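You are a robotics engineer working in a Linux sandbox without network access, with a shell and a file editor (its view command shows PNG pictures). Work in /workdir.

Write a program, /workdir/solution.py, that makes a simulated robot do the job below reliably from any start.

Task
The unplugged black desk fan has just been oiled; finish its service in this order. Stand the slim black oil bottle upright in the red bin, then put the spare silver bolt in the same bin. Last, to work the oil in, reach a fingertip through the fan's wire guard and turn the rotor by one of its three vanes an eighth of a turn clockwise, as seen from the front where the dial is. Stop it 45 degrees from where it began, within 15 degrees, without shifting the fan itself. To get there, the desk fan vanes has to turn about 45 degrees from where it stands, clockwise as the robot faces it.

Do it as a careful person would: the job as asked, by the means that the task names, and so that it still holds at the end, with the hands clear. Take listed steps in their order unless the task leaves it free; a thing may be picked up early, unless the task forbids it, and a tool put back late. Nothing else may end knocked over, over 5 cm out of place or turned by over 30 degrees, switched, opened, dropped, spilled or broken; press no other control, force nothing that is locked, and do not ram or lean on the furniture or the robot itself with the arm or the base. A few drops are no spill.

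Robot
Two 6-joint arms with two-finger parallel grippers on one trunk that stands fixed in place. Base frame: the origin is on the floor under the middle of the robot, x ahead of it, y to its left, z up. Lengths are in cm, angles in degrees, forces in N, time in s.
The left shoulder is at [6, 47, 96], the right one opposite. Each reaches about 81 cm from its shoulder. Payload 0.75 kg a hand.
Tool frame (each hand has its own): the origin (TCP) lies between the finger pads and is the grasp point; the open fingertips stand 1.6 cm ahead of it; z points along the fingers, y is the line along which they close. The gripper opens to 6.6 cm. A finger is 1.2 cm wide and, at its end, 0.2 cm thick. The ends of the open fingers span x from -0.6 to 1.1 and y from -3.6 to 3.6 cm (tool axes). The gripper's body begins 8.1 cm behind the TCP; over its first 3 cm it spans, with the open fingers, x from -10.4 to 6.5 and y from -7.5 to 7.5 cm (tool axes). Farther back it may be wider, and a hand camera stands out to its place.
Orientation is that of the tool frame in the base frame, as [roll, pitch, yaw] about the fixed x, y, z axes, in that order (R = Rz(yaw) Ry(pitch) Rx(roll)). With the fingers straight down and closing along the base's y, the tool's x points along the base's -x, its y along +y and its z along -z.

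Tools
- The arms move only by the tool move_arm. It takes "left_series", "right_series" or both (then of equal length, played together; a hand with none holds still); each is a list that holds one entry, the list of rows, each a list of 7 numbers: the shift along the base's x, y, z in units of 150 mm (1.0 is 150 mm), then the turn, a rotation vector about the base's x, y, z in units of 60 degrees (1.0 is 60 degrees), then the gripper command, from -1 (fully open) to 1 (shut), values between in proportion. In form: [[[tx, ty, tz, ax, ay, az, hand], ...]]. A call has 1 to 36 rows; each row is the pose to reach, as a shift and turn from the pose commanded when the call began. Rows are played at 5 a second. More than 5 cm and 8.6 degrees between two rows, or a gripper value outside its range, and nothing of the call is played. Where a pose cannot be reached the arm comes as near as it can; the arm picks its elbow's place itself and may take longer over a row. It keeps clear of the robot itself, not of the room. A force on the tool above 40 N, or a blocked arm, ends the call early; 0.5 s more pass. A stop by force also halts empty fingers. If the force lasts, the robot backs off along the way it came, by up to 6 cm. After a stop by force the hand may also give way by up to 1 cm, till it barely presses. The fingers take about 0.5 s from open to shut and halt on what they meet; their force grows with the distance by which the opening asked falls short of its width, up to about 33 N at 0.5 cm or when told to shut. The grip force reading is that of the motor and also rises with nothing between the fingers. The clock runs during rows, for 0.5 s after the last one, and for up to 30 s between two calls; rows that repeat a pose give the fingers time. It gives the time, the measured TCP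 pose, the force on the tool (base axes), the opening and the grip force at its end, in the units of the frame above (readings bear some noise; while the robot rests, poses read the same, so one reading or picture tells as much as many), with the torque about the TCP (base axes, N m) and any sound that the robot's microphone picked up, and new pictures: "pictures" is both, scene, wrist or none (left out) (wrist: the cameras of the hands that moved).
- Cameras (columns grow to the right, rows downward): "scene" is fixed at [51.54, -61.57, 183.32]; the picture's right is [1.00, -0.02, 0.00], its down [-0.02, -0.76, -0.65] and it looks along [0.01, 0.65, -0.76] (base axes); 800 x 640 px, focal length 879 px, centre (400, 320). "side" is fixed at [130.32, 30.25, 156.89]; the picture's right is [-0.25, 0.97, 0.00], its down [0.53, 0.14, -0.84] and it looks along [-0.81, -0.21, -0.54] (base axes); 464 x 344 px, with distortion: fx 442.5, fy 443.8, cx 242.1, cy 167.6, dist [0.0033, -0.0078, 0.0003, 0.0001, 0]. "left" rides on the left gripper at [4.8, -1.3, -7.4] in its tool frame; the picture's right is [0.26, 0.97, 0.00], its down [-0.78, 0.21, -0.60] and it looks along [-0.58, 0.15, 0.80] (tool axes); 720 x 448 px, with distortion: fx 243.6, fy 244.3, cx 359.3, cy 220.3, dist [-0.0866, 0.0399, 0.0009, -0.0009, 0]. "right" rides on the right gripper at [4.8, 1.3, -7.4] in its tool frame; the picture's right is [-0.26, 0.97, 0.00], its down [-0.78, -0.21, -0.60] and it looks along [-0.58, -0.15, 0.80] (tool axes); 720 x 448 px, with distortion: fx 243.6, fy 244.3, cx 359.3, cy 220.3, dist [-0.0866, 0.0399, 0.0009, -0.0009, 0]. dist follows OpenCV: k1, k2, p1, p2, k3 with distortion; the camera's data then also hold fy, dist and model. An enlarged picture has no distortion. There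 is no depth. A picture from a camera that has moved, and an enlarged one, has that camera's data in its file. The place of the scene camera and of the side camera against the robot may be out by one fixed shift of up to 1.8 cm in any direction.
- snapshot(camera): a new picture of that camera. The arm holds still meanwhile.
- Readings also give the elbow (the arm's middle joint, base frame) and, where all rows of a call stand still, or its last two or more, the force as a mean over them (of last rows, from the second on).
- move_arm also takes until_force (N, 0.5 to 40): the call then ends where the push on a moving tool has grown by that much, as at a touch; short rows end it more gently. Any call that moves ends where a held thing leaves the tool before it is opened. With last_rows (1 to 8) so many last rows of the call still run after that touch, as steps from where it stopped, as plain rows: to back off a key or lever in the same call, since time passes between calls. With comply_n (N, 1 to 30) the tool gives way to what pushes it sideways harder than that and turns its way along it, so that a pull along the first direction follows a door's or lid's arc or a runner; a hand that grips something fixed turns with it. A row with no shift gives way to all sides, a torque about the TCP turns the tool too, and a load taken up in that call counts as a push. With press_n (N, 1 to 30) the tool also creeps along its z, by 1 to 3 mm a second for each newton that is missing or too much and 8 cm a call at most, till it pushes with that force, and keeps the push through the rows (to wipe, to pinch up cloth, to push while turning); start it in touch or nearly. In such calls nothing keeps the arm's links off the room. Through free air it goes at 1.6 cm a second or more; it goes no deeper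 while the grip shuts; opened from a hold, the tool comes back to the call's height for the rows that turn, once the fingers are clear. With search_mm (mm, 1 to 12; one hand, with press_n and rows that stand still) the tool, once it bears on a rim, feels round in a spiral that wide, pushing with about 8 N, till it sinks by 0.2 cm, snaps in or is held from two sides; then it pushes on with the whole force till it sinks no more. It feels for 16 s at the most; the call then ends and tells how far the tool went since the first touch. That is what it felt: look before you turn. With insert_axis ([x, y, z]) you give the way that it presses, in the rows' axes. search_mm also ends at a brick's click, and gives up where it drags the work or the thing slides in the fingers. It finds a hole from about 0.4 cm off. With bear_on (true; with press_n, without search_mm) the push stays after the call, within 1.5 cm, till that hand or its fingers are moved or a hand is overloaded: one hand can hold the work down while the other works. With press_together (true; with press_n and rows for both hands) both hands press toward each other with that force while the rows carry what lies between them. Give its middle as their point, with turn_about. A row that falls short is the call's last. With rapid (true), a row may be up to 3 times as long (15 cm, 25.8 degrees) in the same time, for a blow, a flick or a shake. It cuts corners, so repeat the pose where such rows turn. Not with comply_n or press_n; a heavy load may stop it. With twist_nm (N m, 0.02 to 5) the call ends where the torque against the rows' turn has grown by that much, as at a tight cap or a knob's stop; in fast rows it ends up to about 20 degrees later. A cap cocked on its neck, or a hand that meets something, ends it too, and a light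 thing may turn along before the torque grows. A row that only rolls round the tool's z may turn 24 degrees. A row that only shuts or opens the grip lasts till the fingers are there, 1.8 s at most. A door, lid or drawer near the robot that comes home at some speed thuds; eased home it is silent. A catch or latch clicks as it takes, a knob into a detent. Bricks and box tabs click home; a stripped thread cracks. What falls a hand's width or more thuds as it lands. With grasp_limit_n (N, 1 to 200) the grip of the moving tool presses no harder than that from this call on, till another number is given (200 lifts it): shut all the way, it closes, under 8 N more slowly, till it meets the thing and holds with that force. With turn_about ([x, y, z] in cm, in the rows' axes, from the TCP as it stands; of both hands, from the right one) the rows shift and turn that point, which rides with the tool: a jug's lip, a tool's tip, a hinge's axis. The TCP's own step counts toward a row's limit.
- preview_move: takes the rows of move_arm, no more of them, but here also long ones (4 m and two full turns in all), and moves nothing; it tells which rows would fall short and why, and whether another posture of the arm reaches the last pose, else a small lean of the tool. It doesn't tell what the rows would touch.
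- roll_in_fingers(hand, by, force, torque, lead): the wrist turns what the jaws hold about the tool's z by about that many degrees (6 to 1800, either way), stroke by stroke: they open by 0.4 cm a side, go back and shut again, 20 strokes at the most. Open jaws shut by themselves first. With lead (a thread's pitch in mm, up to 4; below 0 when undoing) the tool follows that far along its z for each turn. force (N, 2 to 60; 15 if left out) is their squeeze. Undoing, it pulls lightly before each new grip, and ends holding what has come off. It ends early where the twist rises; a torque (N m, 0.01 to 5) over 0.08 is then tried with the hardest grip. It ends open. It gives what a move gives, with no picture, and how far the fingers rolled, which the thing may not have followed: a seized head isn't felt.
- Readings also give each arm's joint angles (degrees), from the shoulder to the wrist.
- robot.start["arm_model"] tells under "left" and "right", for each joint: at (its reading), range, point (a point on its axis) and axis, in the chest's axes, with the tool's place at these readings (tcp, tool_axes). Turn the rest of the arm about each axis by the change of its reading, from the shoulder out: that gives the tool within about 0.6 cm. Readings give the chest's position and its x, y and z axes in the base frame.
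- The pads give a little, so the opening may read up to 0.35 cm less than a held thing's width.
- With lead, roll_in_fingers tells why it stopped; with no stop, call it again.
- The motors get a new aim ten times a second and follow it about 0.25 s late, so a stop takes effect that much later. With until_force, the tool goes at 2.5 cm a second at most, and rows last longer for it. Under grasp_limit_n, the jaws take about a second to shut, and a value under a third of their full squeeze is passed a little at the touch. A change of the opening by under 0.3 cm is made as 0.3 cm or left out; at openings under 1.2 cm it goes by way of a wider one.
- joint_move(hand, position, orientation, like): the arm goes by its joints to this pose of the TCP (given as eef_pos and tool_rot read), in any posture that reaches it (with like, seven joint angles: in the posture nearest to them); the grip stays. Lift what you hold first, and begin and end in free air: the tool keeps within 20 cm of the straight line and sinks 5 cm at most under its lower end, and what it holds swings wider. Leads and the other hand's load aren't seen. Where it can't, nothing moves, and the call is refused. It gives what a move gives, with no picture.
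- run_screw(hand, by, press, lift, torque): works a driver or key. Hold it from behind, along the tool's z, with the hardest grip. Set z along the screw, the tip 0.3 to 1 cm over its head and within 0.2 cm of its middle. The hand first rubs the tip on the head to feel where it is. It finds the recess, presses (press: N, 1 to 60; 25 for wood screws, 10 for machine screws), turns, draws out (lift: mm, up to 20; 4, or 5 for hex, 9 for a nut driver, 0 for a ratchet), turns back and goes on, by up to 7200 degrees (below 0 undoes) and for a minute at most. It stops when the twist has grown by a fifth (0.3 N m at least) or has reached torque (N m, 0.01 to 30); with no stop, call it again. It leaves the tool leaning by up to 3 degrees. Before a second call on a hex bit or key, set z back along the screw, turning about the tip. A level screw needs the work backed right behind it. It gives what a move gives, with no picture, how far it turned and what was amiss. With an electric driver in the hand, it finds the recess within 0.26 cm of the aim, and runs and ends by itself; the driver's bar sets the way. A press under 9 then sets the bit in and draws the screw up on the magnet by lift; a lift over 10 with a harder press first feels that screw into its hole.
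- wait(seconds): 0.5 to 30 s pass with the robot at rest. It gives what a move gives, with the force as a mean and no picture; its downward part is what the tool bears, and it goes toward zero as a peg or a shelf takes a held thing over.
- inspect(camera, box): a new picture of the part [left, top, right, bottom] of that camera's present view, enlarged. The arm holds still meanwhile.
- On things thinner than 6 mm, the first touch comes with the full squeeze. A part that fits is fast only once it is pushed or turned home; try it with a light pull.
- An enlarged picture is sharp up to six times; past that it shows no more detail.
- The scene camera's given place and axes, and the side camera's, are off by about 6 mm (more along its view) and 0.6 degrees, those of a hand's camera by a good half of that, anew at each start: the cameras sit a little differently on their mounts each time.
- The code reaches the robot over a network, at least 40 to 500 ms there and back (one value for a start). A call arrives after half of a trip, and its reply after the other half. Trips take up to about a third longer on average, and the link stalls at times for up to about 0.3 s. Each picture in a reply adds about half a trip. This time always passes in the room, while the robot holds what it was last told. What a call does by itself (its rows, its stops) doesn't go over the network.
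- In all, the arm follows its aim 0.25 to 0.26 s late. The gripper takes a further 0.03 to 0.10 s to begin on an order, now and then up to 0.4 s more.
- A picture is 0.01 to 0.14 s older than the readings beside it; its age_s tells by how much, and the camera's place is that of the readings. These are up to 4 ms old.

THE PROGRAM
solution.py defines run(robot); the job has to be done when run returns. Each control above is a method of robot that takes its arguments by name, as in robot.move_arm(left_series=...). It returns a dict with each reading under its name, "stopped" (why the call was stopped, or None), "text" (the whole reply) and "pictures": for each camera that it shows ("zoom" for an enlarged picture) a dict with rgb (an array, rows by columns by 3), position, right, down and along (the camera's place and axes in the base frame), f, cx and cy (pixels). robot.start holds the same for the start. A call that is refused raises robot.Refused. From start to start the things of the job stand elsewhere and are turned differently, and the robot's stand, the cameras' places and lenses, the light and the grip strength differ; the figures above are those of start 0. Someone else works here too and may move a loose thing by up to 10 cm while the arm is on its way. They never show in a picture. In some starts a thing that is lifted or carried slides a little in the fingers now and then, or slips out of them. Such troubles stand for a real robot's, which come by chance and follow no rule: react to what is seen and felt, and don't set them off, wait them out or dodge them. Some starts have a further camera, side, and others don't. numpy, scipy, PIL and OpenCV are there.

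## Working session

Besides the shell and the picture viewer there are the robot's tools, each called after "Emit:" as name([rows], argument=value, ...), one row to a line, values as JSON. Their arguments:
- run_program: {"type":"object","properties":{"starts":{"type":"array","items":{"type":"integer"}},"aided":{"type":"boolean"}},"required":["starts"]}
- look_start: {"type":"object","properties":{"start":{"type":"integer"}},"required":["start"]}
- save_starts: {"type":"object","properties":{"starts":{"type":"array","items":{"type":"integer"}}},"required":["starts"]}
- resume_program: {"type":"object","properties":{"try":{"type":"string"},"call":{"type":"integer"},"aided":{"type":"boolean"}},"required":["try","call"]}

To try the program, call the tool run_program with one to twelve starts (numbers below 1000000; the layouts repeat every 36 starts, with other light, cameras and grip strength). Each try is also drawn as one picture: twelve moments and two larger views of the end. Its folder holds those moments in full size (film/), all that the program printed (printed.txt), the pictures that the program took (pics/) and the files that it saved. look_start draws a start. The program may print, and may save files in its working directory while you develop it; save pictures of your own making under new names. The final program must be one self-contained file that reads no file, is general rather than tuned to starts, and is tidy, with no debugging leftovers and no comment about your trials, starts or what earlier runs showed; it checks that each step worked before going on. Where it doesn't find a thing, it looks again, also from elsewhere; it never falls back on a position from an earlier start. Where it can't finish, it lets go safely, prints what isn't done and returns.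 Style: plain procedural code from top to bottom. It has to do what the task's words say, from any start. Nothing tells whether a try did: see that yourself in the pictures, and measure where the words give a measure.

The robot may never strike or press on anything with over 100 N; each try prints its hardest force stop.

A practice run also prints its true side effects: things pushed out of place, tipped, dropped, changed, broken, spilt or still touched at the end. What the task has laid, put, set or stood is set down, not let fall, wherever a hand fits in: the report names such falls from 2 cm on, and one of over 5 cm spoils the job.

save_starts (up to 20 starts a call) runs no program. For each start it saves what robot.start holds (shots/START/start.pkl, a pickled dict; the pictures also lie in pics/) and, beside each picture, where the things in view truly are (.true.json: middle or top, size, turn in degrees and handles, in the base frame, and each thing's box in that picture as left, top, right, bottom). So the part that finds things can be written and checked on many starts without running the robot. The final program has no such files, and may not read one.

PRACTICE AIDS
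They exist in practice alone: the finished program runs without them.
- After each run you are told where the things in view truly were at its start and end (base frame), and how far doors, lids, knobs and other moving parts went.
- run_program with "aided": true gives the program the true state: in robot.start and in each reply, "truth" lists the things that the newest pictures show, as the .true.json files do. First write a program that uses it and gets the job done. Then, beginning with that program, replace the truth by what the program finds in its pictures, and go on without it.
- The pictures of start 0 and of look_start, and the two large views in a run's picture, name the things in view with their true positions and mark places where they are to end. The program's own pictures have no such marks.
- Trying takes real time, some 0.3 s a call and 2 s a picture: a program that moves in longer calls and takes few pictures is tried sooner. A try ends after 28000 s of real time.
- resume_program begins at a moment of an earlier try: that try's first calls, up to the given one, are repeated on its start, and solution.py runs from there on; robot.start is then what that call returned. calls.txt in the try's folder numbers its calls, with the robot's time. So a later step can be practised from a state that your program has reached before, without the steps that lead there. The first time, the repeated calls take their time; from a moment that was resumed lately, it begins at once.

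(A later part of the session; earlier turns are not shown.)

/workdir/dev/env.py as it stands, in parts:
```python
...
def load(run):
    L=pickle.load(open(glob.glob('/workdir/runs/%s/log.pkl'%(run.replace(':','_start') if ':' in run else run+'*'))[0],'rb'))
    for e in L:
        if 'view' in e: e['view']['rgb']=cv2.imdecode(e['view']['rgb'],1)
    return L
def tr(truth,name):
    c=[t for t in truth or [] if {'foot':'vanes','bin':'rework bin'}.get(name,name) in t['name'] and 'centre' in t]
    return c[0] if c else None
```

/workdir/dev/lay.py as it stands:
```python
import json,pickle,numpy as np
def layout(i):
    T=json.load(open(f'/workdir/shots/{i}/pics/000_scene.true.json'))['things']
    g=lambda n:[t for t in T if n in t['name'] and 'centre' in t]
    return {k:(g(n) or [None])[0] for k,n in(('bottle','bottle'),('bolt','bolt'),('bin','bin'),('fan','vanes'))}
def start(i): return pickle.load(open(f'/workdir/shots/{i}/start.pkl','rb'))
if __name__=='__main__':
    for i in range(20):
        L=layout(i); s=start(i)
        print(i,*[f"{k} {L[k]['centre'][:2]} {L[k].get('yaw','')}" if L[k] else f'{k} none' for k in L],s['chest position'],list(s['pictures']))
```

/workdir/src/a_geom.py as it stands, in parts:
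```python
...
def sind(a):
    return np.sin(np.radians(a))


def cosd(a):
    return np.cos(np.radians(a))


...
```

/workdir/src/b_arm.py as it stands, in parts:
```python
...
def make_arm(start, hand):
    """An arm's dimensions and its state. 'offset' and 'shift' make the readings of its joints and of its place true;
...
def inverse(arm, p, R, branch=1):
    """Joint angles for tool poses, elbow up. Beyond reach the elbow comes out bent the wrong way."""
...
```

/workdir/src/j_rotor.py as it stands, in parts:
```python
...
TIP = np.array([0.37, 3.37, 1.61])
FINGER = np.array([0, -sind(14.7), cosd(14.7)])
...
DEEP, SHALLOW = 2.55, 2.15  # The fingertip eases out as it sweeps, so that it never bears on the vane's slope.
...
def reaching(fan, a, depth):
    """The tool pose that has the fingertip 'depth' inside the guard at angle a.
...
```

```bash
cd /workdir; for s in 0 12 14 18; do echo == $s; grep -E 'guard d|FACE|TURN|TROU' runs/028_start$s/trace.txt | sed -E 's/^\[[0-9]+ [0-9]+s\] *//; s/guard //' | grep -vE 'd-[0-9]' | cut -c1-110; done
```

```text
== 0
FACE [ 69.7 -15.2 111.5] [ 0.8 -1.   0.1] vane 1.0 true -0.0
d0.0 sc 0.50 tip x -2.59 r 11.55 a -47.7 jump 0.21 true [72.0, -15.0, 111.5] [1.0, 0.0, 0.0] -0.0
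d1.0 sc 0.55 tip x -1.77 r 11.09 a -47.8 jump 0.14 true [72.0, -15.0, 111.5] [1.0, 0.0, 0.0] -0.0
d1.8 sc 0.50 tip x -1.20 r 10.70 a -45.9 jump 0.14 true [72.0, -15.0, 111.5] [1.0, 0.0, 0.0] -0.0
d2.5 sc 0.46 tip x -0.52 r 10.58 a -46.4 jump 0.15 true [72.0, -15.0, 111.5] [1.0, 0.0, 0.0] -0.0
d2.5 sc 0.41 tip x -0.66 r 10.70 a -43.8 jump 0.16 true [72.0, -15.0, 111.5] [1.0, 0.0, 0.0] 0.0
d2.5 sc 0.41 tip x -0.76 r 10.84 a -40.4 jump 0.06 true [72.0, -15.0, 111.5] [1.0, 0.0, 0.0] 0.0
d2.4 sc 0.43 tip x -0.53 r 10.83 a -32.3 jump 0.11 true [72.0, -15.0, 111.5] [1.0, 0.0, 0.0] 0.0
d2.4 sc 0.41 tip x -0.58 r 10.80 a -29.5 jump 0.14 true [72.0, -15.0, 111.5] [1.0, 0.0, 0.0] 0.0
d2.4 sc 0.38 tip x -0.57 r 10.67 a -22.1 jump 0.08 true [72.0, -15.0, 111.5] [1.0, 0.01, 0.0] -4.5
d2.3 sc 0.37 tip x -0.58 r 10.63 a -16.6 jump 0.14 true [72.0, -15.0, 111.5] [1.0, 0.01, 0.0] -12.1
d2.3 sc 0.35 tip x -0.43 r 10.63 a -11.5 jump 0.20 true [72.0, -15.1, 111.5] [1.0, 0.01, 0.0] -16.6
d2.3 sc 0.38 tip x -0.39 r 10.64 a -12.1 jump 0.10 true [72.0, -15.1, 111.5] [1.0, 0.02, 0.0] -16.4
d2.2 sc 0.40 tip x -0.50 r 10.64 a 0.8 jump 0.17 true [72.0, -15.1, 111.5] [1.0, 0.02, 0.0] -28.7
d2.2 sc 0.40 tip x -0.61 r 10.78 a 6.2 jump 0.07 true [72.0, -15.1, 111.5] [1.0, 0.02, 0.0] -32.1
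d2.2 sc 0.35 tip x -0.57 r 10.84 a 10.7 jump 0.35 true [72.0, -15.1, 111.5] [1.0, 0.02, 0.0] -38.3
d2.1 sc 0.37 tip x -0.57 r 10.65 a 19.7 jump 0.14 true [72.0, -15.1, 111.5] [1.0, 0.02, 0.0] -46.5
d1.6 sc 0.35 tip x -0.93 r 11.09 a 13.2 jump 0.06 true [72.0, -15.1, 111.5] [1.0, 0.02, 0.0] -46.8
d0.8 sc 0.35 tip x -1.83 r 11.67 a 7.4 jump 0.16 true [72.0, -15.1, 111.5] [1.0, 0.02, 0.0] -46.7
FACE [ 69.8 -15.3 111.4] [ 0.  -1.   1.4] vane 47.0 true -46.7
TURNED -46.0
FACE [ 69.8 -15.3 111.5] [-1.6 -1.4  1.1] vane 47.0 true -46.7
d0.0 sc 0.41 tip x -2.69 r 11.70 a -1.6 jump 0.07 true [72.0, -15.1, 111.5] [1.0, 0.02, 0.0] -46.7
d1.0 sc 0.37 tip x -1.81 r 11.22 a -1.0 jump 0.06 true [72.0, -15.1, 111.5] [1.0, 0.02, 0.0] -46.7
d1.8 sc 0.38 tip x -1.20 r 10.82 a 0.5 jump 0.05 true [72.0, -15.1, 111.5] [1.0, 0.02, 0.0] -46.7
d2.5 sc 0.39 tip x -0.39 r 10.30 a 2.1 jump 0.21 true [72.0, -15.1, 111.5] [1.0, 0.02, 0.0] -46.7
d2.5 sc 0.39 tip x -0.38 r 10.40 a 6.0 jump 0.07 true [72.0, -15.1, 111.5] [1.0, 0.02, 0.0] -46.7
d2.4 sc 0.36 tip x -0.46 r 10.54 a 9.0 jump 0.24 true [72.0, -15.1, 111.5] [1.0, 0.02, 0.0] -46.7
d2.3 sc 0.41 tip x -0.45 r 10.57 a 16.3 jump 0.04 true [72.0, -15.1, 111.5] [1.0, 0.02, 0.0] -46.7
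d2.3 sc 0.39 tip x -0.74 r 10.83 a 25.2 jump 0.08 true [72.0, -15.1, 111.5] [1.0, 0.02, 0.0] -51.3
d2.2 sc 0.36 tip x -0.71 r 10.58 a 31.2 jump 0.40 true [72.0, -15.1, 111.5] [1.0, 0.02, 0.0] -56.4
d2.1 sc 0.41 tip x -0.92 r 10.92 a 35.4 jump 0.06 true [72.0, -15.1, 111.5] [1.0, 0.02, 0.0] -58.2
d1.6 sc 0.36 tip x -1.20 r 11.00 a 25.9 jump 0.17 true [72.0, -15.1, 111.5] [1.0, 0.02, 0.0] -58.2
d0.8 sc 0.33 tip x -1.82 r 11.40 a 19.1 jump 0.28 true [72.0, -15.1, 111.5] [1.0, 0.02, 0.0] -58.2
FACE [ 69.8 -15.3 111.5] [ 0.6 -0.8  1. ] vane 59.0 true -58.2
TURNED -12.0
== 12
FACE [ 69.2 -20.5 111.4] [ 0.4 -0.2  0.1] vane 0.0 true -0.0
d0.0 sc 0.55 tip x -2.64 r 11.58 a -47.8 jump 0.15 true [72.0, -20.0, 111.5] [1.0, 0.0, 0.0] -0.0
d1.0 sc 0.55 tip x -1.84 r 11.38 a -49.9 jump 0.03 true [72.0, -20.0, 111.5] [1.0, 0.0, 0.0] -0.0
d1.8 sc 0.50 tip x -1.23 r 10.85 a -48.3 jump 0.08 true [72.0, -20.0, 111.5] [1.0, 0.0, 0.0] -0.0
d2.5 sc 0.47 tip x -0.42 r 10.22 a -45.9 jump 0.09 true [72.0, -20.0, 111.5] [1.0, 0.0, 0.0] -0.0
d2.5 sc 0.44 tip x -0.51 r 10.72 a -44.3 jump 0.05 true [72.0, -20.0, 111.5] [1.0, 0.0, 0.0] 0.0
d2.5 sc 0.42 tip x -0.53 r 10.73 a -38.9 jump 0.08 true [72.0, -20.0, 111.5] [1.0, 0.0, 0.0] 0.0
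d2.4 sc 0.42 tip x -0.48 r 10.80 a -32.5 jump 0.05 true [72.0, -20.0, 111.5] [1.0, 0.0, 0.0] 0.0
d2.4 sc 0.43 tip x -0.54 r 10.70 a -27.7 jump 0.03 true [72.0, -20.0, 111.5] [1.0, 0.0, 0.0] 0.0
d2.4 sc 0.42 tip x -0.49 r 10.67 a -23.1 jump 0.04 true [72.0, -20.0, 111.5] [1.0, 0.0, 0.0] -3.8
d2.3 sc 0.43 tip x -0.54 r 10.65 a -17.1 jump 0.13 true [72.0, -20.0, 111.5] [1.0, 0.0, 0.0] -9.8
d2.3 sc 0.40 tip x -0.54 r 10.74 a -17.6 jump 0.24 true [72.1, -20.1, 111.5] [1.0, 0.02, 0.0] -9.4
d2.3 sc 0.42 tip x -0.92 r 10.68 a -5.4 jump 0.73 true [72.2, -20.5, 111.5] [1.0, 0.05, 0.0] -48.2
d2.2 sc 0.43 tip x -0.67 r 10.91 a 0.6 jump 0.29 true [72.2, -20.5, 111.5] [1.0, 0.05, 0.0] -49.4
d2.2 sc 0.38 tip x -0.56 r 10.78 a 5.6 jump 0.07 true [72.2, -20.5, 111.5] [1.0, 0.05, 0.0] -49.4
d2.2 sc 0.40 tip x -0.65 r 10.86 a 10.3 jump 0.20 true [72.2, -20.5, 111.5] [1.0, 0.05, 0.0] -49.4
d2.1 sc 0.42 tip x -0.69 r 10.73 a 18.8 jump 0.11 true [72.2, -20.5, 111.5] [1.0, 0.05, 0.0] -49.4
d1.6 sc 0.40 tip x -1.15 r 11.18 a 11.3 jump 0.09 true [72.2, -20.5, 111.5] [1.0, 0.05, 0.0] -49.4
d0.8 sc 0.41 tip x -1.87 r 11.60 a 6.6 jump 0.08 true [72.2, -20.5, 111.5] [1.0, 0.05, 0.0] -49.4
FACE [ 69.5 -21.1 111.4] [-0.  -0.3  3.1] vane 49.0 true -49.4
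TURNED -49.0
FACE [ 69.5 -21.1 111.4] [-0.3 -0.2  3. ] vane 49.0 true -49.4
d0.0 sc 0.50 tip x -2.72 r 11.69 a 0.5 jump 0.06 true [72.2, -20.5, 111.5] [1.0, 0.05, 0.0] -49.4
d1.0 sc 0.45 tip x -1.88 r 11.11 a 1.3 jump 0.08 true [72.2, -20.5, 111.5] [1.0, 0.05, 0.0] -49.4
d1.8 sc 0.42 tip x -1.12 r 10.93 a 2.7 jump 0.20 true [72.2, -20.5, 111.5] [1.0, 0.05, 0.0] -49.4
d2.5 sc 0.40 tip x -0.43 r 10.30 a 5.3 jump 0.27 true [72.2, -20.5, 111.5] [1.0, 0.05, 0.0] -49.4
d2.5 sc 0.43 tip x -0.54 r 10.56 a 10.1 jump 0.12 true [72.2, -20.5, 111.5] [1.0, 0.05, 0.0] -49.4
d2.4 sc 0.41 tip x -0.68 r 10.54 a 14.4 jump 0.17 true [72.2, -20.5, 111.5] [1.0, 0.05, 0.0] -49.4
d2.3 sc 0.44 tip x -0.78 r 10.48 a 23.1 jump 0.21 true [72.2, -20.5, 111.5] [1.0, 0.05, 0.0] -51.0
d2.3 sc 0.45 tip x -0.85 r 10.53 a 25.8 jump 0.05 true [72.2, -20.5, 111.5] [1.0, 0.05, 0.0] -53.4
d2.2 sc 0.39 tip x -0.86 r 10.59 a 31.0 jump 0.08 true [72.2, -20.5, 111.5] [1.0, 0.05, 0.0] -57.4
d2.1 sc 0.38 tip x -1.04 r 10.95 a 35.4 jump 0.28 true [72.2, -20.5, 111.5] [1.0, 0.05, 0.0] -60.1
d1.6 sc 0.42 tip x -1.24 r 10.74 a 29.1 jump 0.15 true [72.2, -20.5, 111.5] [1.0, 0.05, 0.0] -60.2
d0.8 sc 0.38 tip x -1.90 r 11.29 a 22.3 jump 0.12 true [72.2, -20.5, 111.5] [1.0, 0.05, 0.0] -60.2
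FACE [ 69.5 -21.1 111.5] [-0.3 -0.5  3.1] vane -60.0 true -60.2
TURNED -11.0
== 14
FACE [ 69.1 -20.2 111.5] [ 0.2 -0.2  0.3] vane 0.0 true -0.0
d0.0 sc 0.57 tip x -2.60 r 11.56 a -48.3 jump 0.15 true [72.0, -20.0, 111.5] [1.0, 0.0, 0.0] -0.0
d1.0 sc 0.56 tip x -1.95 r 11.14 a -49.5 jump 0.08 true [72.0, -20.0, 111.5] [1.0, 0.0, 0.0] -0.0
d1.8 sc 0.53 tip x -1.26 r 10.91 a -48.0 jump 0.06 true [72.0, -20.0, 111.5] [1.0, 0.0, 0.0] -0.0
d2.5 sc 0.49 tip x -0.56 r 10.71 a -48.6 jump 0.27 true [72.0, -20.0, 111.5] [1.0, 0.0, 0.0] -0.0
d2.5 sc 0.46 tip x -0.62 r 10.87 a -42.7 jump 0.09 true [72.0, -20.0, 111.5] [1.0, 0.0, 0.0] -0.0
d2.5 sc 0.47 tip x -0.53 r 10.66 a -37.3 jump 0.16 true [72.0, -20.0, 111.5] [1.0, 0.0, 0.0] -0.0
d2.4 sc 0.47 tip x -0.69 r 10.87 a -32.3 jump 0.13 true [72.0, -20.0, 111.5] [1.0, 0.0, 0.0] -0.0
d2.4 sc 0.48 tip x -0.65 r 10.77 a -27.0 jump 0.15 true [72.0, -20.0, 111.5] [1.0, 0.0, 0.0] -0.4
d2.4 sc 0.47 tip x -0.58 r 10.69 a -20.9 jump 0.10 true [72.0, -20.0, 111.5] [1.0, 0.0, 0.0] -6.8
d2.3 sc 0.44 tip x -0.67 r 10.77 a -15.1 jump 0.12 true [72.0, -20.0, 111.5] [1.0, 0.0, 0.0] -10.9
d2.3 sc 0.41 tip x -0.61 r 10.81 a -10.4 jump 0.15 true [72.0, -20.0, 111.5] [1.0, 0.0, 0.0] -16.3
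d2.3 sc 0.43 tip x -0.59 r 10.84 a -11.0 jump 0.37 true [72.1, -20.0, 111.5] [1.0, 0.02, 0.0] -16.2
d2.2 sc 0.43 tip x -0.60 r 10.76 a 0.9 jump 0.18 true [72.1, -20.1, 111.5] [1.0, 0.02, 0.0] -29.4
d2.2 sc 0.45 tip x -0.64 r 10.70 a 6.6 jump 0.08 true [72.1, -20.1, 111.5] [1.0, 0.02, 0.0] -35.2
d2.2 sc 0.43 tip x -0.67 r 10.88 a 12.8 jump 0.08 true [72.1, -20.1, 111.5] [1.0, 0.02, 0.0] -40.7
d2.1 sc 0.39 tip x -0.99 r 10.75 a 21.6 jump 0.27 true [72.1, -20.1, 111.5] [1.0, 0.02, 0.0] -47.9
d1.6 sc 0.41 tip x -1.34 r 11.28 a 10.8 jump 0.22 true [72.1, -20.1, 111.5] [1.0, 0.02, 0.0] -48.0
d0.8 sc 0.39 tip x -2.29 r 11.81 a 7.6 jump 0.37 true [72.1, -20.1, 111.5] [1.0, 0.02, 0.0] -48.0
FACE [ 69.4 -20.3 111.5] [ 0.2 -0.1  1.6] vane 48.0 true -48.0
TURNED -48.0
FACE [ 69.3 -20.2 111.5] [-0.4  0.1  1.3] vane 48.0 true -48.0
d0.0 sc 0.46 tip x -2.77 r 11.64 a -0.1 jump 0.10 true [72.1, -20.1, 111.5] [1.0, 0.02, 0.0] -48.0
d1.0 sc 0.41 tip x -1.88 r 11.12 a -1.1 jump 0.14 true [72.1, -20.1, 111.5] [1.0, 0.02, 0.0] -48.0
d1.8 sc 0.44 tip x -0.95 r 10.92 a 0.5 jump 0.26 true [72.1, -20.1, 111.5] [1.0, 0.02, 0.0] -48.0
d2.5 sc 0.42 tip x -0.45 r 10.60 a 3.0 jump 0.13 true [72.1, -20.1, 111.5] [1.0, 0.02, 0.0] -48.0
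d2.5 sc 0.41 tip x -0.34 r 10.53 a 7.9 jump 0.10 true [72.1, -20.1, 111.5] [1.0, 0.02, 0.0] -48.0
d2.4 sc 0.42 tip x -0.39 r 10.61 a 12.4 jump 0.09 true [72.1, -20.1, 111.5] [1.0, 0.02, 0.0] -48.0
d2.3 sc 0.39 tip x -0.66 r 10.67 a 17.2 jump 0.13 true [72.1, -20.1, 111.5] [1.0, 0.02, 0.0] -48.0
d2.3 sc 0.39 tip x -0.82 r 10.39 a 24.8 jump 0.15 true [72.1, -20.1, 111.5] [1.0, 0.02, 0.0] -53.2
d2.2 sc 0.43 tip x -0.98 r 10.93 a 32.6 jump 0.09 true [72.1, -20.1, 111.5] [1.0, 0.02, 0.0] -55.9
d2.1 sc 0.42 tip x -0.99 r 11.13 a 33.8 jump 0.32 true [72.2, -20.1, 111.5] [1.0, 0.02, 0.0] -56.4
d1.6 sc 0.40 tip x -1.06 r 10.94 a 27.3 jump 0.16 true [72.2, -20.1, 111.5] [1.0, 0.02, 0.0] -51.8
d0.8 sc 0.38 tip x -1.97 r 11.35 a 22.6 jump 0.32 true [72.2, -20.1, 111.5] [1.0, 0.02, 0.0] -51.8
FACE [ 69.3 -20.3 111.5] [ 0.7 -0.   1.6] vane 52.0 true -51.8
d0.0 sc 0.46 tip x -2.72 r 11.64 a 3.8 jump 0.06 true [72.2, -20.1, 111.5] [1.0, 0.02, 0.0] -51.8
d1.0 sc 0.39 tip x -1.77 r 11.10 a 3.9 jump 0.10 true [72.2, -20.1, 111.5] [1.0, 0.02, 0.0] -51.8
d1.8 sc 0.40 tip x -0.90 r 10.61 a 5.6 jump 0.27 true [72.2, -20.1, 111.5] [1.0, 0.02, 0.0] -51.8
d2.5 sc 0.45 tip x -0.50 r 10.70 a 5.2 jump 0.46 true [72.2, -20.1, 111.5] [1.0, 0.02, 0.0] -51.8
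d2.5 sc 0.41 tip x -0.59 r 10.43 a 12.0 jump 0.08 true [72.2, -20.1, 111.5] [1.0, 0.02, 0.0] -51.8
d2.4 sc 0.40 tip x -0.78 r 10.47 a 17.9 jump 0.12 true [72.2, -20.1, 111.5] [1.0, 0.02, 0.0] -51.8
d2.3 sc 0.40 tip x -0.71 r 10.55 a 21.8 jump 0.22 true [72.2, -20.1, 111.5] [1.0, 0.02, 0.0] -51.8
d2.2 sc 0.37 tip x -1.08 r 10.79 a 31.5 jump 0.19 true [72.2, -20.1, 111.5] [1.0, 0.02, 0.0] -57.5
d2.1 sc 0.39 tip x -1.01 r 10.70 a 34.3 jump 0.29 true [72.2, -20.1, 111.5] [1.0, 0.02, 0.0] -60.4
d1.6 sc 0.38 tip x -1.41 r 10.94 a 29.0 jump 0.32 true [72.2, -20.1, 111.5] [1.0, 0.02, 0.0] -56.9
d0.8 sc 0.37 tip x -2.00 r 11.10 a 21.4 jump 0.18 true [72.2, -20.1, 111.5] [1.0, 0.02, 0.0] -56.9
FACE [ 69.3 -20.3 111.5] [1.  0.3 1.5] vane 57.0 true -56.9
d0.0 sc 0.42 tip x -2.57 r 11.76 a 8.5 jump 0.03 true [72.2, -20.1, 111.5] [1.0, 0.02, 0.0] -56.9
d1.0 sc 0.43 tip x -1.89 r 11.27 a 8.4 jump 0.04 true [72.2, -20.1, 111.5] [1.0, 0.02, 0.0] -56.9
d1.8 sc 0.40 tip x -1.09 r 10.75 a 10.7 jump 0.08 true [72.2, -20.1, 111.5] [1.0, 0.02, 0.0] -56.9
d2.5 sc 0.39 tip x -0.46 r 10.30 a 13.1 jump 0.10 true [72.2, -20.1, 111.5] [1.0, 0.02, 0.0] -56.9
d2.4 sc 0.37 tip x -0.55 r 10.16 a 19.8 jump 0.28 true [72.2, -20.1, 111.5] [1.0, 0.02, 0.0] -56.9
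d2.3 sc 0.42 tip x -0.61 r 10.33 a 22.6 jump 0.19 true [72.2, -20.1, 111.5] [1.0, 0.02, 0.0] -56.9
d2.2 sc 0.36 tip x -0.99 r 10.77 a 31.7 jump 0.15 true [72.2, -20.1, 111.5] [1.0, 0.02, 0.0] -56.9
d2.1 sc 0.41 tip x -1.07 r 11.00 a 35.5 jump 0.30 true [72.2, -20.1, 111.5] [1.0, 0.02, 0.0] -58.5
d1.6 sc 0.42 tip x -1.29 r 10.91 a 29.2 jump 0.37 true [72.2, -20.1, 111.5] [1.0, 0.02, 0.0] -58.5
d0.8 sc 0.38 tip x -2.25 r 11.39 a 18.7 jump 0.59 true [72.2, -20.1, 111.5] [1.0, 0.02, 0.0] -58.5
FACE [ 69.3 -20.3 111.5] [0.5 0.1 1.6] vane 58.0 true -58.5
d0.0 sc 0.44 tip x -2.76 r 11.70 a 9.6 jump 0.03 true [72.2, -20.1, 111.5] [1.0, 0.02, 0.0] -58.5
d1.0 sc 0.43 tip x -2.02 r 11.09 a 9.9 jump 0.05 true [72.2, -20.1, 111.5] [1.0, 0.02, 0.0] -58.5
d1.8 sc 0.38 tip x -1.03 r 10.59 a 11.8 jump 0.32 true [72.2, -20.1, 111.5] [1.0, 0.02, 0.0] -58.5
d2.5 sc 0.45 tip x -0.41 r 10.49 a 13.4 jump 0.23 true [72.2, -20.1, 111.5] [1.0, 0.02, 0.0] -58.5
d2.4 sc 0.38 tip x -0.62 r 10.36 a 19.8 jump 0.14 true [72.2, -20.1, 111.5] [1.0, 0.02, 0.0] -58.5
d2.3 sc 0.40 tip x -0.88 r 10.74 a 26.1 jump 0.32 true [72.2, -20.1, 111.5] [1.0, 0.02, 0.0] -58.5
d2.2 sc 0.41 tip x -0.75 r 10.56 a 32.5 jump 0.42 true [72.2, -20.1, 111.5] [1.0, 0.02, 0.0] -58.5
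d2.1 sc 0.41 tip x -1.09 r 10.72 a 34.0 jump 0.17 true [72.2, -20.1, 111.5] [1.0, 0.02, 0.0] -60.0
d1.6 sc 0.42 tip x -1.27 r 11.01 a 26.5 jump 0.32 true [72.2, -20.1, 111.5] [1.0, 0.02, 0.0] -60.0
d0.8 sc 0.40 tip x -2.01 r 10.97 a 20.3 jump 0.34 true [72.2, -20.1, 111.5] [1.0, 0.02, 0.0] -60.0
FACE [ 69.3 -20.3 111.5] [ 0.7 -0.1  1.4] vane 59.0 true -60.0
TURNED -11.0
== 18
FACE [ 69.6 -14.1 111.5] [ 0.2 -0.8  0.6] vane 0.0 true -0.0
d0.0 sc 0.41 tip x -2.76 r 11.65 a -48.6 jump 0.04 true [72.0, -15.0, 111.5] [1.0, 0.0, 0.0] -0.0
d1.0 sc 0.42 tip x -1.86 r 11.19 a -49.2 jump 0.07 true [72.0, -15.0, 111.5] [1.0, 0.0, 0.0] -0.0
d1.8 sc 0.42 tip x -1.20 r 10.73 a -47.6 jump 0.11 true [72.0, -15.0, 111.5] [1.0, 0.0, 0.0] -0.0
d2.5 sc 0.39 tip x -0.51 r 10.16 a -45.0 jump 0.08 true [72.0, -15.0, 111.5] [1.0, 0.0, 0.0] -0.0
d2.5 sc 0.32 tip x -0.67 r 10.76 a -44.2 jump 0.12 true [72.0, -15.0, 111.5] [1.0, 0.0, 0.0] -0.0
d2.5 sc 0.33 tip x -0.63 r 10.77 a -38.9 jump 0.09 true [72.0, -15.0, 111.5] [1.0, 0.0, 0.0] -0.0
d2.4 sc 0.33 tip x -0.52 r 10.78 a -32.1 jump 0.15 true [72.0, -15.0, 111.5] [1.0, 0.0, 0.0] -0.0
d2.4 sc 0.36 tip x -0.74 r 10.90 a -28.2 jump 0.15 true [72.0, -15.0, 111.5] [1.0, 0.0, 0.0] 0.0
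d2.4 sc 0.38 tip x -0.66 r 10.75 a -22.3 jump 0.07 true [72.0, -15.0, 111.5] [1.0, 0.0, 0.0] -4.3
d2.3 sc 0.37 tip x -0.61 r 10.76 a -19.7 jump 0.04 true [72.0, -15.0, 111.5] [1.0, 0.01, 0.0] -7.1
d2.3 sc 0.35 tip x -0.62 r 10.66 a -12.3 jump 0.20 true [72.0, -15.0, 111.5] [1.0, 0.01, 0.0] -15.3
d2.3 sc 0.37 tip x -0.64 r 10.93 a -3.8 jump 0.05 true [72.1, -15.1, 111.5] [1.0, 0.01, 0.0] -29.9
d2.2 sc 0.37 tip x -0.73 r 10.96 a 1.9 jump 0.16 true [72.1, -15.1, 111.5] [1.0, 0.01, 0.0] -29.9
d2.2 sc 0.33 tip x -0.73 r 10.82 a 7.4 jump 0.23 true [72.1, -15.1, 111.5] [1.0, 0.01, 0.0] -33.1
d2.2 sc 0.37 tip x -0.58 r 10.70 a 10.9 jump 0.45 true [72.1, -15.1, 111.5] [1.0, 0.01, 0.0] -38.5
d2.1 sc 0.37 tip x -0.66 r 10.63 a 15.1 jump 0.13 true [72.1, -15.1, 111.5] [1.0, 0.01, 0.0] -42.5
d1.6 sc 0.35 tip x -1.29 r 11.19 a 12.4 jump 0.16 true [72.1, -15.1, 111.5] [1.0, 0.01, 0.0] -42.9
d0.8 sc 0.34 tip x -1.99 r 11.65 a 8.2 jump 0.16 true [72.1, -15.1, 111.5] [1.0, 0.01, 0.0] -42.9
FACE [ 69.7 -14.2 111.5] [ 0.1 -0.6  1.5] vane 43.0 true -42.9
d0.0 sc 0.39 tip x -2.66 r 11.60 a -5.5 jump 0.06 true [72.1, -15.1, 111.5] [1.0, 0.01, 0.0] -42.9
d1.0 sc 0.41 tip x -1.78 r 11.03 a -5.1 jump 0.04 true [72.1, -15.1, 111.5] [1.0, 0.01, 0.0] -42.9
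d1.8 sc 0.37 tip x -1.15 r 10.71 a -3.2 jump 0.09 true [72.1, -15.1, 111.5] [1.0, 0.01, 0.0] -42.9
d2.5 sc 0.38 tip x -0.41 r 10.37 a -2.0 jump 0.20 true [72.1, -15.1, 111.5] [1.0, 0.01, 0.0] -42.9
d2.4 sc 0.37 tip x -0.50 r 10.60 a 2.7 jump 0.09 true [72.1, -15.1, 111.5] [1.0, 0.01, 0.0] -42.9
d2.3 sc 0.36 tip x -0.72 r 10.38 a 9.1 jump 0.25 true [72.1, -15.1, 111.5] [1.0, 0.01, 0.0] -42.9
d2.2 sc 0.35 tip x -0.61 r 10.15 a 11.3 jump 0.47 true [72.1, -15.1, 111.5] [1.0, 0.01, 0.0] -42.9
d2.1 sc 0.36 tip x -0.87 r 10.59 a 19.2 jump 0.10 true [72.1, -15.1, 111.5] [1.0, 0.01, 0.0] -46.3
d1.6 sc 0.33 tip x -1.44 r 11.06 a 14.3 jump 0.15 true [72.1, -15.1, 111.5] [1.0, 0.01, 0.0] -46.3
d0.8 sc 0.40 tip x -2.19 r 11.45 a 9.4 jump 0.26 true [72.1, -15.1, 111.5] [1.0, 0.01, 0.0] -46.3
FACE [ 69.6 -14.2 111.5] [-0.8 -0.9  1.7] vane 47.0 true -46.3
TURNED -47.0
FACE [ 69.6 -14.2 111.5] [-0.5 -0.6  1.7] vane 47.0 true -46.3
d0.0 sc 0.41 tip x -2.74 r 11.65 a -0.9 jump 0.07 true [72.1, -15.1, 111.5] [1.0, 0.01, 0.0] -46.3
d1.0 sc 0.39 tip x -1.90 r 11.13 a -0.9 jump 0.03 true [72.1, -15.1, 111.5] [1.0, 0.01, 0.0] -46.3
d1.8 sc 0.36 tip x -1.26 r 10.78 a 0.9 jump 0.05 true [72.1, -15.1, 111.5] [1.0, 0.01, 0.0] -46.3
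d2.5 sc 0.40 tip x -0.45 r 10.43 a 1.1 jump 0.20 true [72.1, -15.1, 111.5] [1.0, 0.01, 0.0] -46.3
d2.5 sc 0.32 tip x -0.38 r 10.32 a 6.3 jump 0.22 true [72.1, -15.1, 111.5] [1.0, 0.01, 0.0] -46.3
d2.4 sc 0.34 tip x -0.58 r 10.57 a 11.4 jump 0.17 true [72.1, -15.1, 111.5] [1.0, 0.01, 0.0] -46.3
d2.3 sc 0.36 tip x -0.83 r 10.31 a 20.0 jump 0.27 true [72.1, -15.1, 111.5] [1.0, 0.01, 0.0] -49.1
d2.3 sc 0.40 tip x -0.79 r 10.67 a 21.8 jump 0.05 true [72.1, -15.1, 111.5] [1.0, 0.01, 0.0] -50.2
d2.2 sc 0.40 tip x -0.89 r 10.63 a 29.3 jump 0.23 true [72.1, -15.1, 111.5] [1.0, 0.01, 0.0] -55.0
d2.1 sc 0.35 tip x -0.95 r 10.62 a 31.9 jump 0.25 true [72.1, -15.1, 111.5] [1.0, 0.01, 0.0] -58.8
d1.6 sc 0.40 tip x -1.33 r 10.80 a 27.4 jump 0.10 true [72.1, -15.1, 111.5] [1.0, 0.01, 0.0] -59.1
d0.8 sc 0.39 tip x -2.07 r 11.32 a 21.1 jump 0.11 true [72.1, -15.1, 111.5] [1.0, 0.01, 0.0] -59.1
FACE [ 69.6 -14.3 111.5] [-0.4 -0.9  1.7] vane -60.0 true -59.1
TURNED -13.0
```

```bash
cd /workdir; cat > dev/r1.py <<'EOF'
from env import *
def show(run,first,last,skip=0):
    L=[e for e in load(run) if e['tag']=='track_guard'][skip:]
    s=lay.start(0); arm=make_arm(s,'right'); arm['shoulder']=L[0]['arms']['right']['shoulder']
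    sense=np.sign(last-first)
    way=[(first,-7)]+[(first, depth) for depth in (-3, -1.3, 0, 1)] + [(first + 2 * sense, 1.8)]+list(np.linspace((first + 4 * sense, DEEP), (last, SHALLOW), int(abs(last - first) / 6) + 2))
    prev=None
    for e,(a,d) in zip(L,way):
        q=e['arms']['right']['q']; G=reaching(e['fan0'],a,e['depth']); g=inverse(arm,*G); p,R=e['arms']['right']['pose']
        err=(p+R@TIP-G[0]-G[1]@TIP)@G[1]
        if prev is not None: print('%5.0f %4.1f'%(a,d),'step',g-prev,'miss',q-g,'tip err tang %.2f across %.2f along %.2f'%(err[0],err@np.cross(FINGER,X),err@FINGER), tr(e['truth'],'foot')['now'])
        prev=q
np.set_printoptions(formatter={'float':lambda v:'%5.2f'%v})
show('028:12',-48,18); print(); show('028:0',-47,19); print(); show('027:306',13,-55)
EOF
cd dev; python r1.py
```

```text
  -48 -3.0 step [ 2.65  2.32 -8.01  1.60 -5.71  2.31] miss [-0.06  0.09  0.10 -0.08 -0.09  0.07] tip err tang 0.11 across -0.15 along -0.03 -0.0
  -48 -1.3 step [ 1.10  1.33 -4.10  0.69 -2.46  0.89] miss [-0.07 -0.11  0.13 -0.27 -0.19  0.19] tip err tang 0.04 across -0.04 along -0.02 -0.0
  -48  0.0 step [ 0.75  1.45 -4.00  0.01 -2.02  1.35] miss [ 0.12  0.10  0.01  0.49  0.02 -0.20] tip err tang 0.01 across -0.04 along 0.06 -0.0
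  -48  1.0 step [ 0.39  1.02 -2.53 -0.33 -1.37  0.78] miss [-0.04  0.13 -0.03 -0.14 -0.18 -0.01] tip err tang 0.13 across -0.16 along 0.02 -0.0
  -46  1.8 step [-0.07 -0.32 -1.67 -1.09 -2.08  0.20] miss [-0.05  0.31 -0.39 -0.02  0.14 -0.25] tip err tang 0.01 across -0.10 along 0.06 -0.0
  -44  2.5 step [-0.19 -0.01 -2.02 -1.72 -2.07  0.83] miss [-0.04 -0.08 -0.37  0.18 -0.23 -0.40] tip err tang -0.30 across 0.05 along 0.15 -0.0
  -39  2.5 step [-1.20 -2.54  1.66 -3.08 -2.07 -1.19] miss [ 0.11  0.69 -0.22  0.22  0.19 -0.37] tip err tang 0.48 across -0.26 along 0.06 0.0
  -34  2.5 step [-1.25 -3.05  0.80 -3.49 -2.37 -0.80] miss [-0.05  0.72 -0.37 -0.25  0.21 -0.11] tip err tang 0.47 across -0.29 along 0.04 0.0
  -28  2.4 step [-1.04 -2.98  0.39 -3.68 -2.54 -0.07] miss [-0.10  0.68 -0.31  0.16  0.03 -0.66] tip err tang 0.39 across -0.41 along 0.08 0.0
  -23  2.4 step [-0.79 -2.57 -0.28 -4.19 -2.18  0.61] miss [-0.03  0.76 -0.39 -0.10  0.15 -0.30] tip err tang 0.51 across -0.27 along 0.11 0.0
  -18  2.4 step [-0.70 -2.56 -0.55 -4.33 -2.31  0.87] miss [ 0.01  0.84 -0.45 -0.35  0.07 -0.27] tip err tang 0.66 across -0.22 along 0.16 -3.8
  -13  2.3 step [-0.51 -2.77 -0.53 -4.47 -2.44  1.55] miss [-0.13  0.72 -0.47 -0.39  0.05 -0.30] tip err tang 0.52 across -0.30 along 0.13 -9.8
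   -8  2.3 step [-0.35 -2.18 -1.29 -4.84 -1.86  1.94] miss [-0.00  1.76 -0.49 -0.70  0.03  1.11] tip err tang 1.66 across -0.37 along 0.35 -9.4
   -3  2.3 step [-0.52 -2.03 -3.18 -5.70 -0.61  1.80] miss [-0.59  0.71 -0.57 -0.49 -0.01  0.18] tip err tang 0.47 across -0.76 along 0.02 -48.2
    2  2.2 step [-0.37  0.73 -6.22 -8.15  1.23  5.28] miss [-0.29  0.39 -0.51 -0.10  0.30 -0.30] tip err tang 0.10 across -0.30 along -0.01 -49.4
    8  2.2 step [ 0.77 -1.77 -2.23 -7.23 -1.96  4.08] miss [-0.28  0.67 -0.50  0.12  0.04 -0.54] tip err tang 0.40 across -0.39 along 0.13 -49.4
   13  2.2 step [ 0.68 -1.24 -2.79 -7.03 -0.45  4.07] miss [-0.23  0.83 -0.56 -0.19 -0.03 -0.37] tip err tang 0.63 across -0.33 along 0.23 -49.4
   18  2.1 step [ 0.34  0.47 -3.46 -0.84  1.84 -1.34] miss [-0.17  0.46 -0.61 -0.06  0.16 -0.80] tip err tang 0.19 across -0.22 along 0.08 -49.4

  -47 -3.0 step [ 2.53  3.04 -9.29  1.58 -6.21  1.46] miss [ 0.04 -0.03  0.07  0.09 -0.00  0.08] tip err tang 0.01 across 0.02 along -0.00 -0.0
  -47 -1.3 step [ 0.63  1.18 -3.48  0.18 -2.77  1.15] miss [-0.01  0.24 -0.09  0.07 -0.07 -0.43] tip err tang 0.16 across -0.19 along 0.01 -0.0
  -47  0.0 step [ 0.51  1.82 -5.38 -1.18 -2.40  2.61] miss [ 0.11  0.10 -0.03  0.22 -0.13 -0.17] tip err tang 0.11 across -0.04 along 0.05 -0.0
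  -47  1.0 step [ 0.32  0.62 -1.91  0.18 -1.61  0.63] miss [-0.01  0.36 -0.54  0.18  0.15 -0.19] tip err tang -0.05 across -0.06 along 0.10 -0.0
  -45  1.8 step [-0.29 -0.28 -1.36 -1.88 -2.27  0.71] miss [-0.17  0.28 -0.66 -0.43  0.21  0.28] tip err tang -0.15 across 0.00 along 0.06 -0.0
  -43  2.5 step [-0.10  0.09 -1.69 -1.57 -2.24  0.53] miss [-0.20  0.20 -0.47 -0.49  0.05  0.28] tip err tang -0.09 across -0.08 along 0.02 -0.0
  -38  2.5 step [-0.86 -3.11  2.13 -2.08 -2.44 -2.24] miss [-0.02  0.60  0.01 -0.36  0.31 -0.36] tip err tang 0.65 across -0.28 along -0.10 0.0
  -33  2.5 step [-1.19 -3.00  0.83 -3.31 -2.48 -0.39] miss [ 0.18  0.68  0.10 -0.51  0.03 -0.38] tip err tang 1.01 across -0.18 along -0.03 0.0
  -28  2.4 step [-1.18 -2.86 -0.23 -3.86 -2.50  0.67] miss [-0.15  0.80 -0.49 -0.20  0.28 -0.20] tip err tang 0.45 across -0.36 along 0.05 0.0
  -22  2.4 step [-0.69 -2.88  0.07 -4.13 -2.64  0.45] miss [-0.02  0.94 -0.11 -0.73 -0.09 -0.02] tip err tang 1.14 across -0.37 along 0.05 0.0
  -17  2.4 step [-0.69 -2.81 -0.38 -3.67 -2.11  0.38] miss [ 0.03  0.86 -0.45 -0.48  0.03 -0.11] tip err tang 0.76 across -0.18 along 0.15 -4.5
  -12  2.3 step [-0.46 -2.50 -0.70 -4.60 -2.30  1.41] miss [-0.07  1.01 -0.58 -0.60  0.17 -0.06] tip err tang 0.82 across -0.23 along 0.17 -12.1
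   -7  2.3 step [-0.33 -2.27 -1.41 -6.03 -2.29  3.37] miss [-0.03  0.86 -0.58 -0.16  0.06 -0.47] tip err tang 0.58 across -0.19 along 0.22 -16.6
   -2  2.3 step [-0.04 -2.42 -1.16 -5.91 -2.02  2.98] miss [ 0.08  1.61 -0.23 -0.62 -0.23  0.49] tip err tang 1.81 across -0.18 along 0.42 -16.4
    4  2.2 step [-0.07 -2.58 -2.87 -8.15 -1.31  4.78] miss [-0.21  0.49 -0.14  0.07 -0.06 -0.53] tip err tang 0.47 across -0.32 along 0.11 -28.7
    9  2.2 step [ 0.47 -1.68 -2.35 -8.66 -1.26  5.14] miss [-0.35  0.67 -0.60 -0.58  0.28  0.09] tip err tang 0.50 across -0.36 along 0.12 -32.1
   14  2.2 step [ 0.69 -0.82 -2.94 -6.96 -0.24  4.18] miss [-0.27  0.69 -0.77 -0.20  0.24 -0.58] tip err tang 0.34 across -0.30 along 0.17 -38.3
   19  2.1 step [ 0.69 -0.74 -1.21  0.48 -0.02 -3.54] miss [-0.13  0.63 -0.57  0.23 -0.28 -0.55] tip err tang 0.30 across -0.28 along 0.25 -46.5

   13 -3.0 step [ 2.28  7.35 -9.86 -1.73 -0.95  2.98] miss [-0.03  0.01 -0.77 -2.56 -0.15  3.03] tip err tang 0.04 across -0.13 along -0.00 -0.0
   13 -1.3 step [ 1.01  3.04 -4.10 -0.25 -0.75  0.97] miss [ 0.05  0.47 -1.48 -2.65 -0.02  2.82] tip err tang -0.01 across -0.15 along 0.20 -0.0
   13  0.0 step [ 0.39  2.49 -3.23  0.06  0.26  0.70] miss [ 0.07  0.07 -0.77 -2.28 -0.07  2.68] tip err tang 0.00 across -0.05 along 0.04 -0.0
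   13  1.0 step [ 0.58  1.81 -2.03  1.76 -0.62 -1.96] miss [ 0.11  0.06 -0.83 -2.74  0.07  2.85] tip err tang 0.04 across 0.02 along 0.02 -0.0
   11  1.8 step [ 0.34  0.92  0.68  4.50 -1.44 -3.06] miss [ 0.01 -0.04  0.24  0.13 -0.07 -0.54] tip err tang 0.13 across 0.02 along 0.00 -0.0
    9  2.5 step [ 0.10  1.72 -1.37  2.81  0.05 -0.69] miss [-0.03  0.16 -0.37 -0.59  0.13  0.31] tip err tang 0.05 across -0.04 along 0.04 -0.0
    4  2.5 step [-0.32  0.25  4.92 13.64  1.12 -10.71] miss [-0.09  0.39 -0.85 -1.23  0.20  1.12] tip err tang 0.06 across -0.06 along 0.10 -0.0
   -2  2.5 step [ 0.33 -0.32  5.66 11.53  0.20 -7.64] miss [ 0.01  0.14 -0.26 -0.61  0.01  0.38] tip err tang 0.11 across 0.04 along 0.05 -0.0
   -7  2.4 step [-0.15  1.71  1.62  6.56  3.29 -2.94] miss [-0.05 -0.00 -0.15 -0.78 -0.09  0.44] tip err tang 0.08 across -0.01 along -0.01 -0.0
  -12  2.4 step [ 0.22  1.79  1.06  5.38  2.64 -1.03] miss [ 0.16  0.01  0.27 -0.01  0.16 -0.24] tip err tang 0.23 across 0.21 along -0.02 2.7
  -18  2.4 step [ 0.16  1.75  0.43  3.66  1.94  1.10] miss [ 0.27 -0.03  0.18 -0.28  0.03  0.29] tip err tang 0.24 across 0.32 along 0.01 7.3
  -23  2.3 step [ 0.58  1.23  1.60  5.21  1.48 -0.64] miss [ 0.13 -0.19  0.28  0.28  0.09 -0.02] tip err tang -0.05 across 0.16 along -0.03 11.4
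  -28  2.3 step [ 0.62  2.92 -0.39  4.28  3.40 -0.92] miss [-0.31 -0.47 -0.24 -0.03  0.20  0.85] tip err tang -0.86 across 0.06 along -0.05 13.3
  -34  2.3 step [ 1.41  2.52  0.43  4.65  1.97 -1.02] miss [-0.08 -0.03  0.05  0.23  0.32  0.27] tip err tang -0.19 across -0.01 along -0.05 56.5
  -39  2.2 step [ 1.00  2.33 -0.55  3.06  2.43  0.86] miss [ 0.11 -0.01 -0.19 -0.51 -0.36  0.92] tip err tang 0.12 across 0.13 along 0.09 60.1
  -44  2.2 step [ 1.04  3.01 -2.11  2.89  2.62  1.44] miss [ 0.23  0.11 -0.14 -0.09 -0.03  0.29] tip err tang 0.21 across 0.18 along 0.08 60.1
  -50  2.2 step [ 1.20  2.60 -1.11  3.52  2.29  1.07] miss [ 0.29 -0.06  0.05 -0.08 -0.19  0.43] tip err tang 0.24 across 0.22 along 0.08 60.1
  -55  2.1 step [ 1.57  3.06 -1.85  4.98  2.85  0.12] miss [ 0.09  0.18 -0.20 -0.33 -0.01  0.67] tip err tang 0.20 across 0.04 along 0.03 60.0
```

```bash
cd /workdir; cat > dev/r2.py <<'EOF'
from env import *
import re,glob
for f in sorted(sum([glob.glob('/workdir/runs/%s_start*/trace.txt'%r) for r in sys.argv[1:]],[])):
    rows=[[float(v) for v in m] for m in re.findall(r'guard d(\S+) sc \S+ tip x (\S+) r (\S+) a (\S+) .*\] (\S+)\n',open(f).read())]
    A=np.array([r for r in rows if r[0]>1.9])
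    if not len(A): continue
    across=(A[:,2]-11.69)*cosd(30.3)+(A[:,1]+2.77)*sind(30.3)
    print(f.split('/')[-2][4:].ljust(9),'da',' '.join('%2.0f'%v for v in -np.diff(A[:,3])),'| out',' '.join('%3.0f'%(100*v) for v in across),'| lead %.0f'%(A[:,4]-(-A[:,3]+17*A[:,1]+2.7))[A[:,4]>1].max(), 'end %.0f'%rows[-1][4])
EOF
cd dev; python r2.py 024 027
```

```text
start1    da  5  4  6  5  6  5  6  2  8  5  6  2 | out  -1   7  -6  -7 -16 -14 -17  -6  -8  -9 -14 -23 -18 | lead 2 end 41
start13   da  5  3  5  7  7  6  3  6  9  2  6  7 | out   4   2  -4  -2 -13 -28 -22 -11 -15  -3 -29 -37  -0 | lead 1 end 41
start2    da  6  6  5  5  6  1 11  3  7  5  6  1 | out   1   1   7  -5 -22 -21 -16  -3  -1  -5 -17 -17 -21 | lead 2 end 39
start3    da 10  5  3  6  6  7  2  8  6  5  6  5 | out   8  -1   5   7 -26   2  -0   4   5  -6 -16  -4  -2 | lead 3 end 44
start4    da  7  2  7  5  8  6  1  6  8  7  4  3 | out   5   6  -7   4   4 -23  -9  -4  -9  -7   4 -20 -21 | lead 1 end 37
start6    da  7  7  6  6  5  5  6  6  4  6  5  5 | out   6   8   1  15  -9 -17 -11  -7  11  -5  -5 -11  -4 | lead 2 end 45
start7    da  8  4  5  6  5  6  4  5  7  5  6  3 | out   5  -1  -1  -3 -14 -12 -10   3  -6 -14 -15 -24 -21 | lead 1 end 41
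start8    da 10  4  6  6  5  5  7  4  5  5  8  2 | out  20   5   3   7  -5 -10 -12  -5   9   1 -20 -13 -10 | lead 4 end 49
start120  da  6  5  5  8  5  5  7  5  4  7  6  2 | out  -0   1  -2  16 -19 -15 -16  -8   0 -15 -22  -7  -5 | lead 5 end 45
start195  da  5  5  7  4  7  6  0 11  5  6  4  1 | out   6   9  12   4 -31  -2 -10  -6  15   1 -11 -13 -20 | lead 3 end 45
start232  da  6  4  8  5  6  5  6  7  6  5  6  2 | out   3   1  -3  -4 -20 -13 -12 -13   5 -10 -29 -17  -1 | lead 1 end 46
start269  da  5  5  8  6  5  5  7  7  4  8  2  1 | out  14   3  -1 -15 -36 -33 -15 -13  -6 -22 -12 -28 -16 | lead 2 end 36
start306  da  3  7  6  6  5  4  2 10  7  5  6  6 | out   4   2  -0   3 -25 -28 -18  -6  -0   1 -24 -19   3 | lead 32 end 60
start324  da  3  7  4  6  7  6  6  3  8  6  4  5 | out   9   0   2  -6 -22 -28 -13 -10   6  -6 -12 -21   0 | lead 2 end 46
start365  da  4  7  6  6  3  6  7  6  3  6  6  4 | out   1   5   1  -8 -12  -4  -9  -1   8 -13 -10  -8   0 | lead 2 end 45
start406  da  7  4  6  6  5  4  1 11  7  6  6  2 | out   4   7  -3 -10 -15 -12 -21 -12  -5 -12 -15 -18  -7 | lead 2 end 43
start45   da  5  7  5  6  6  6  5  6  6  5  4  7 | out  -6  -2  11  -4 -10  -7   2  -1   2  19  18  10   8 | lead 1 end 47
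start451  da  4  7  5  6  7  4  8  3  8  6  6  2 | out   1   4   8  -4 -20 -28 -17  -4  -0  -4 -19  -9  -1 | lead 1 end 44
start83   da  4  4  7  7  5  4  6  5  8  6  6  2 | out  14  20  -5   6  -7 -21 -15  -5  -5 -13 -12 -12  -5 | lead 2 end 45
```

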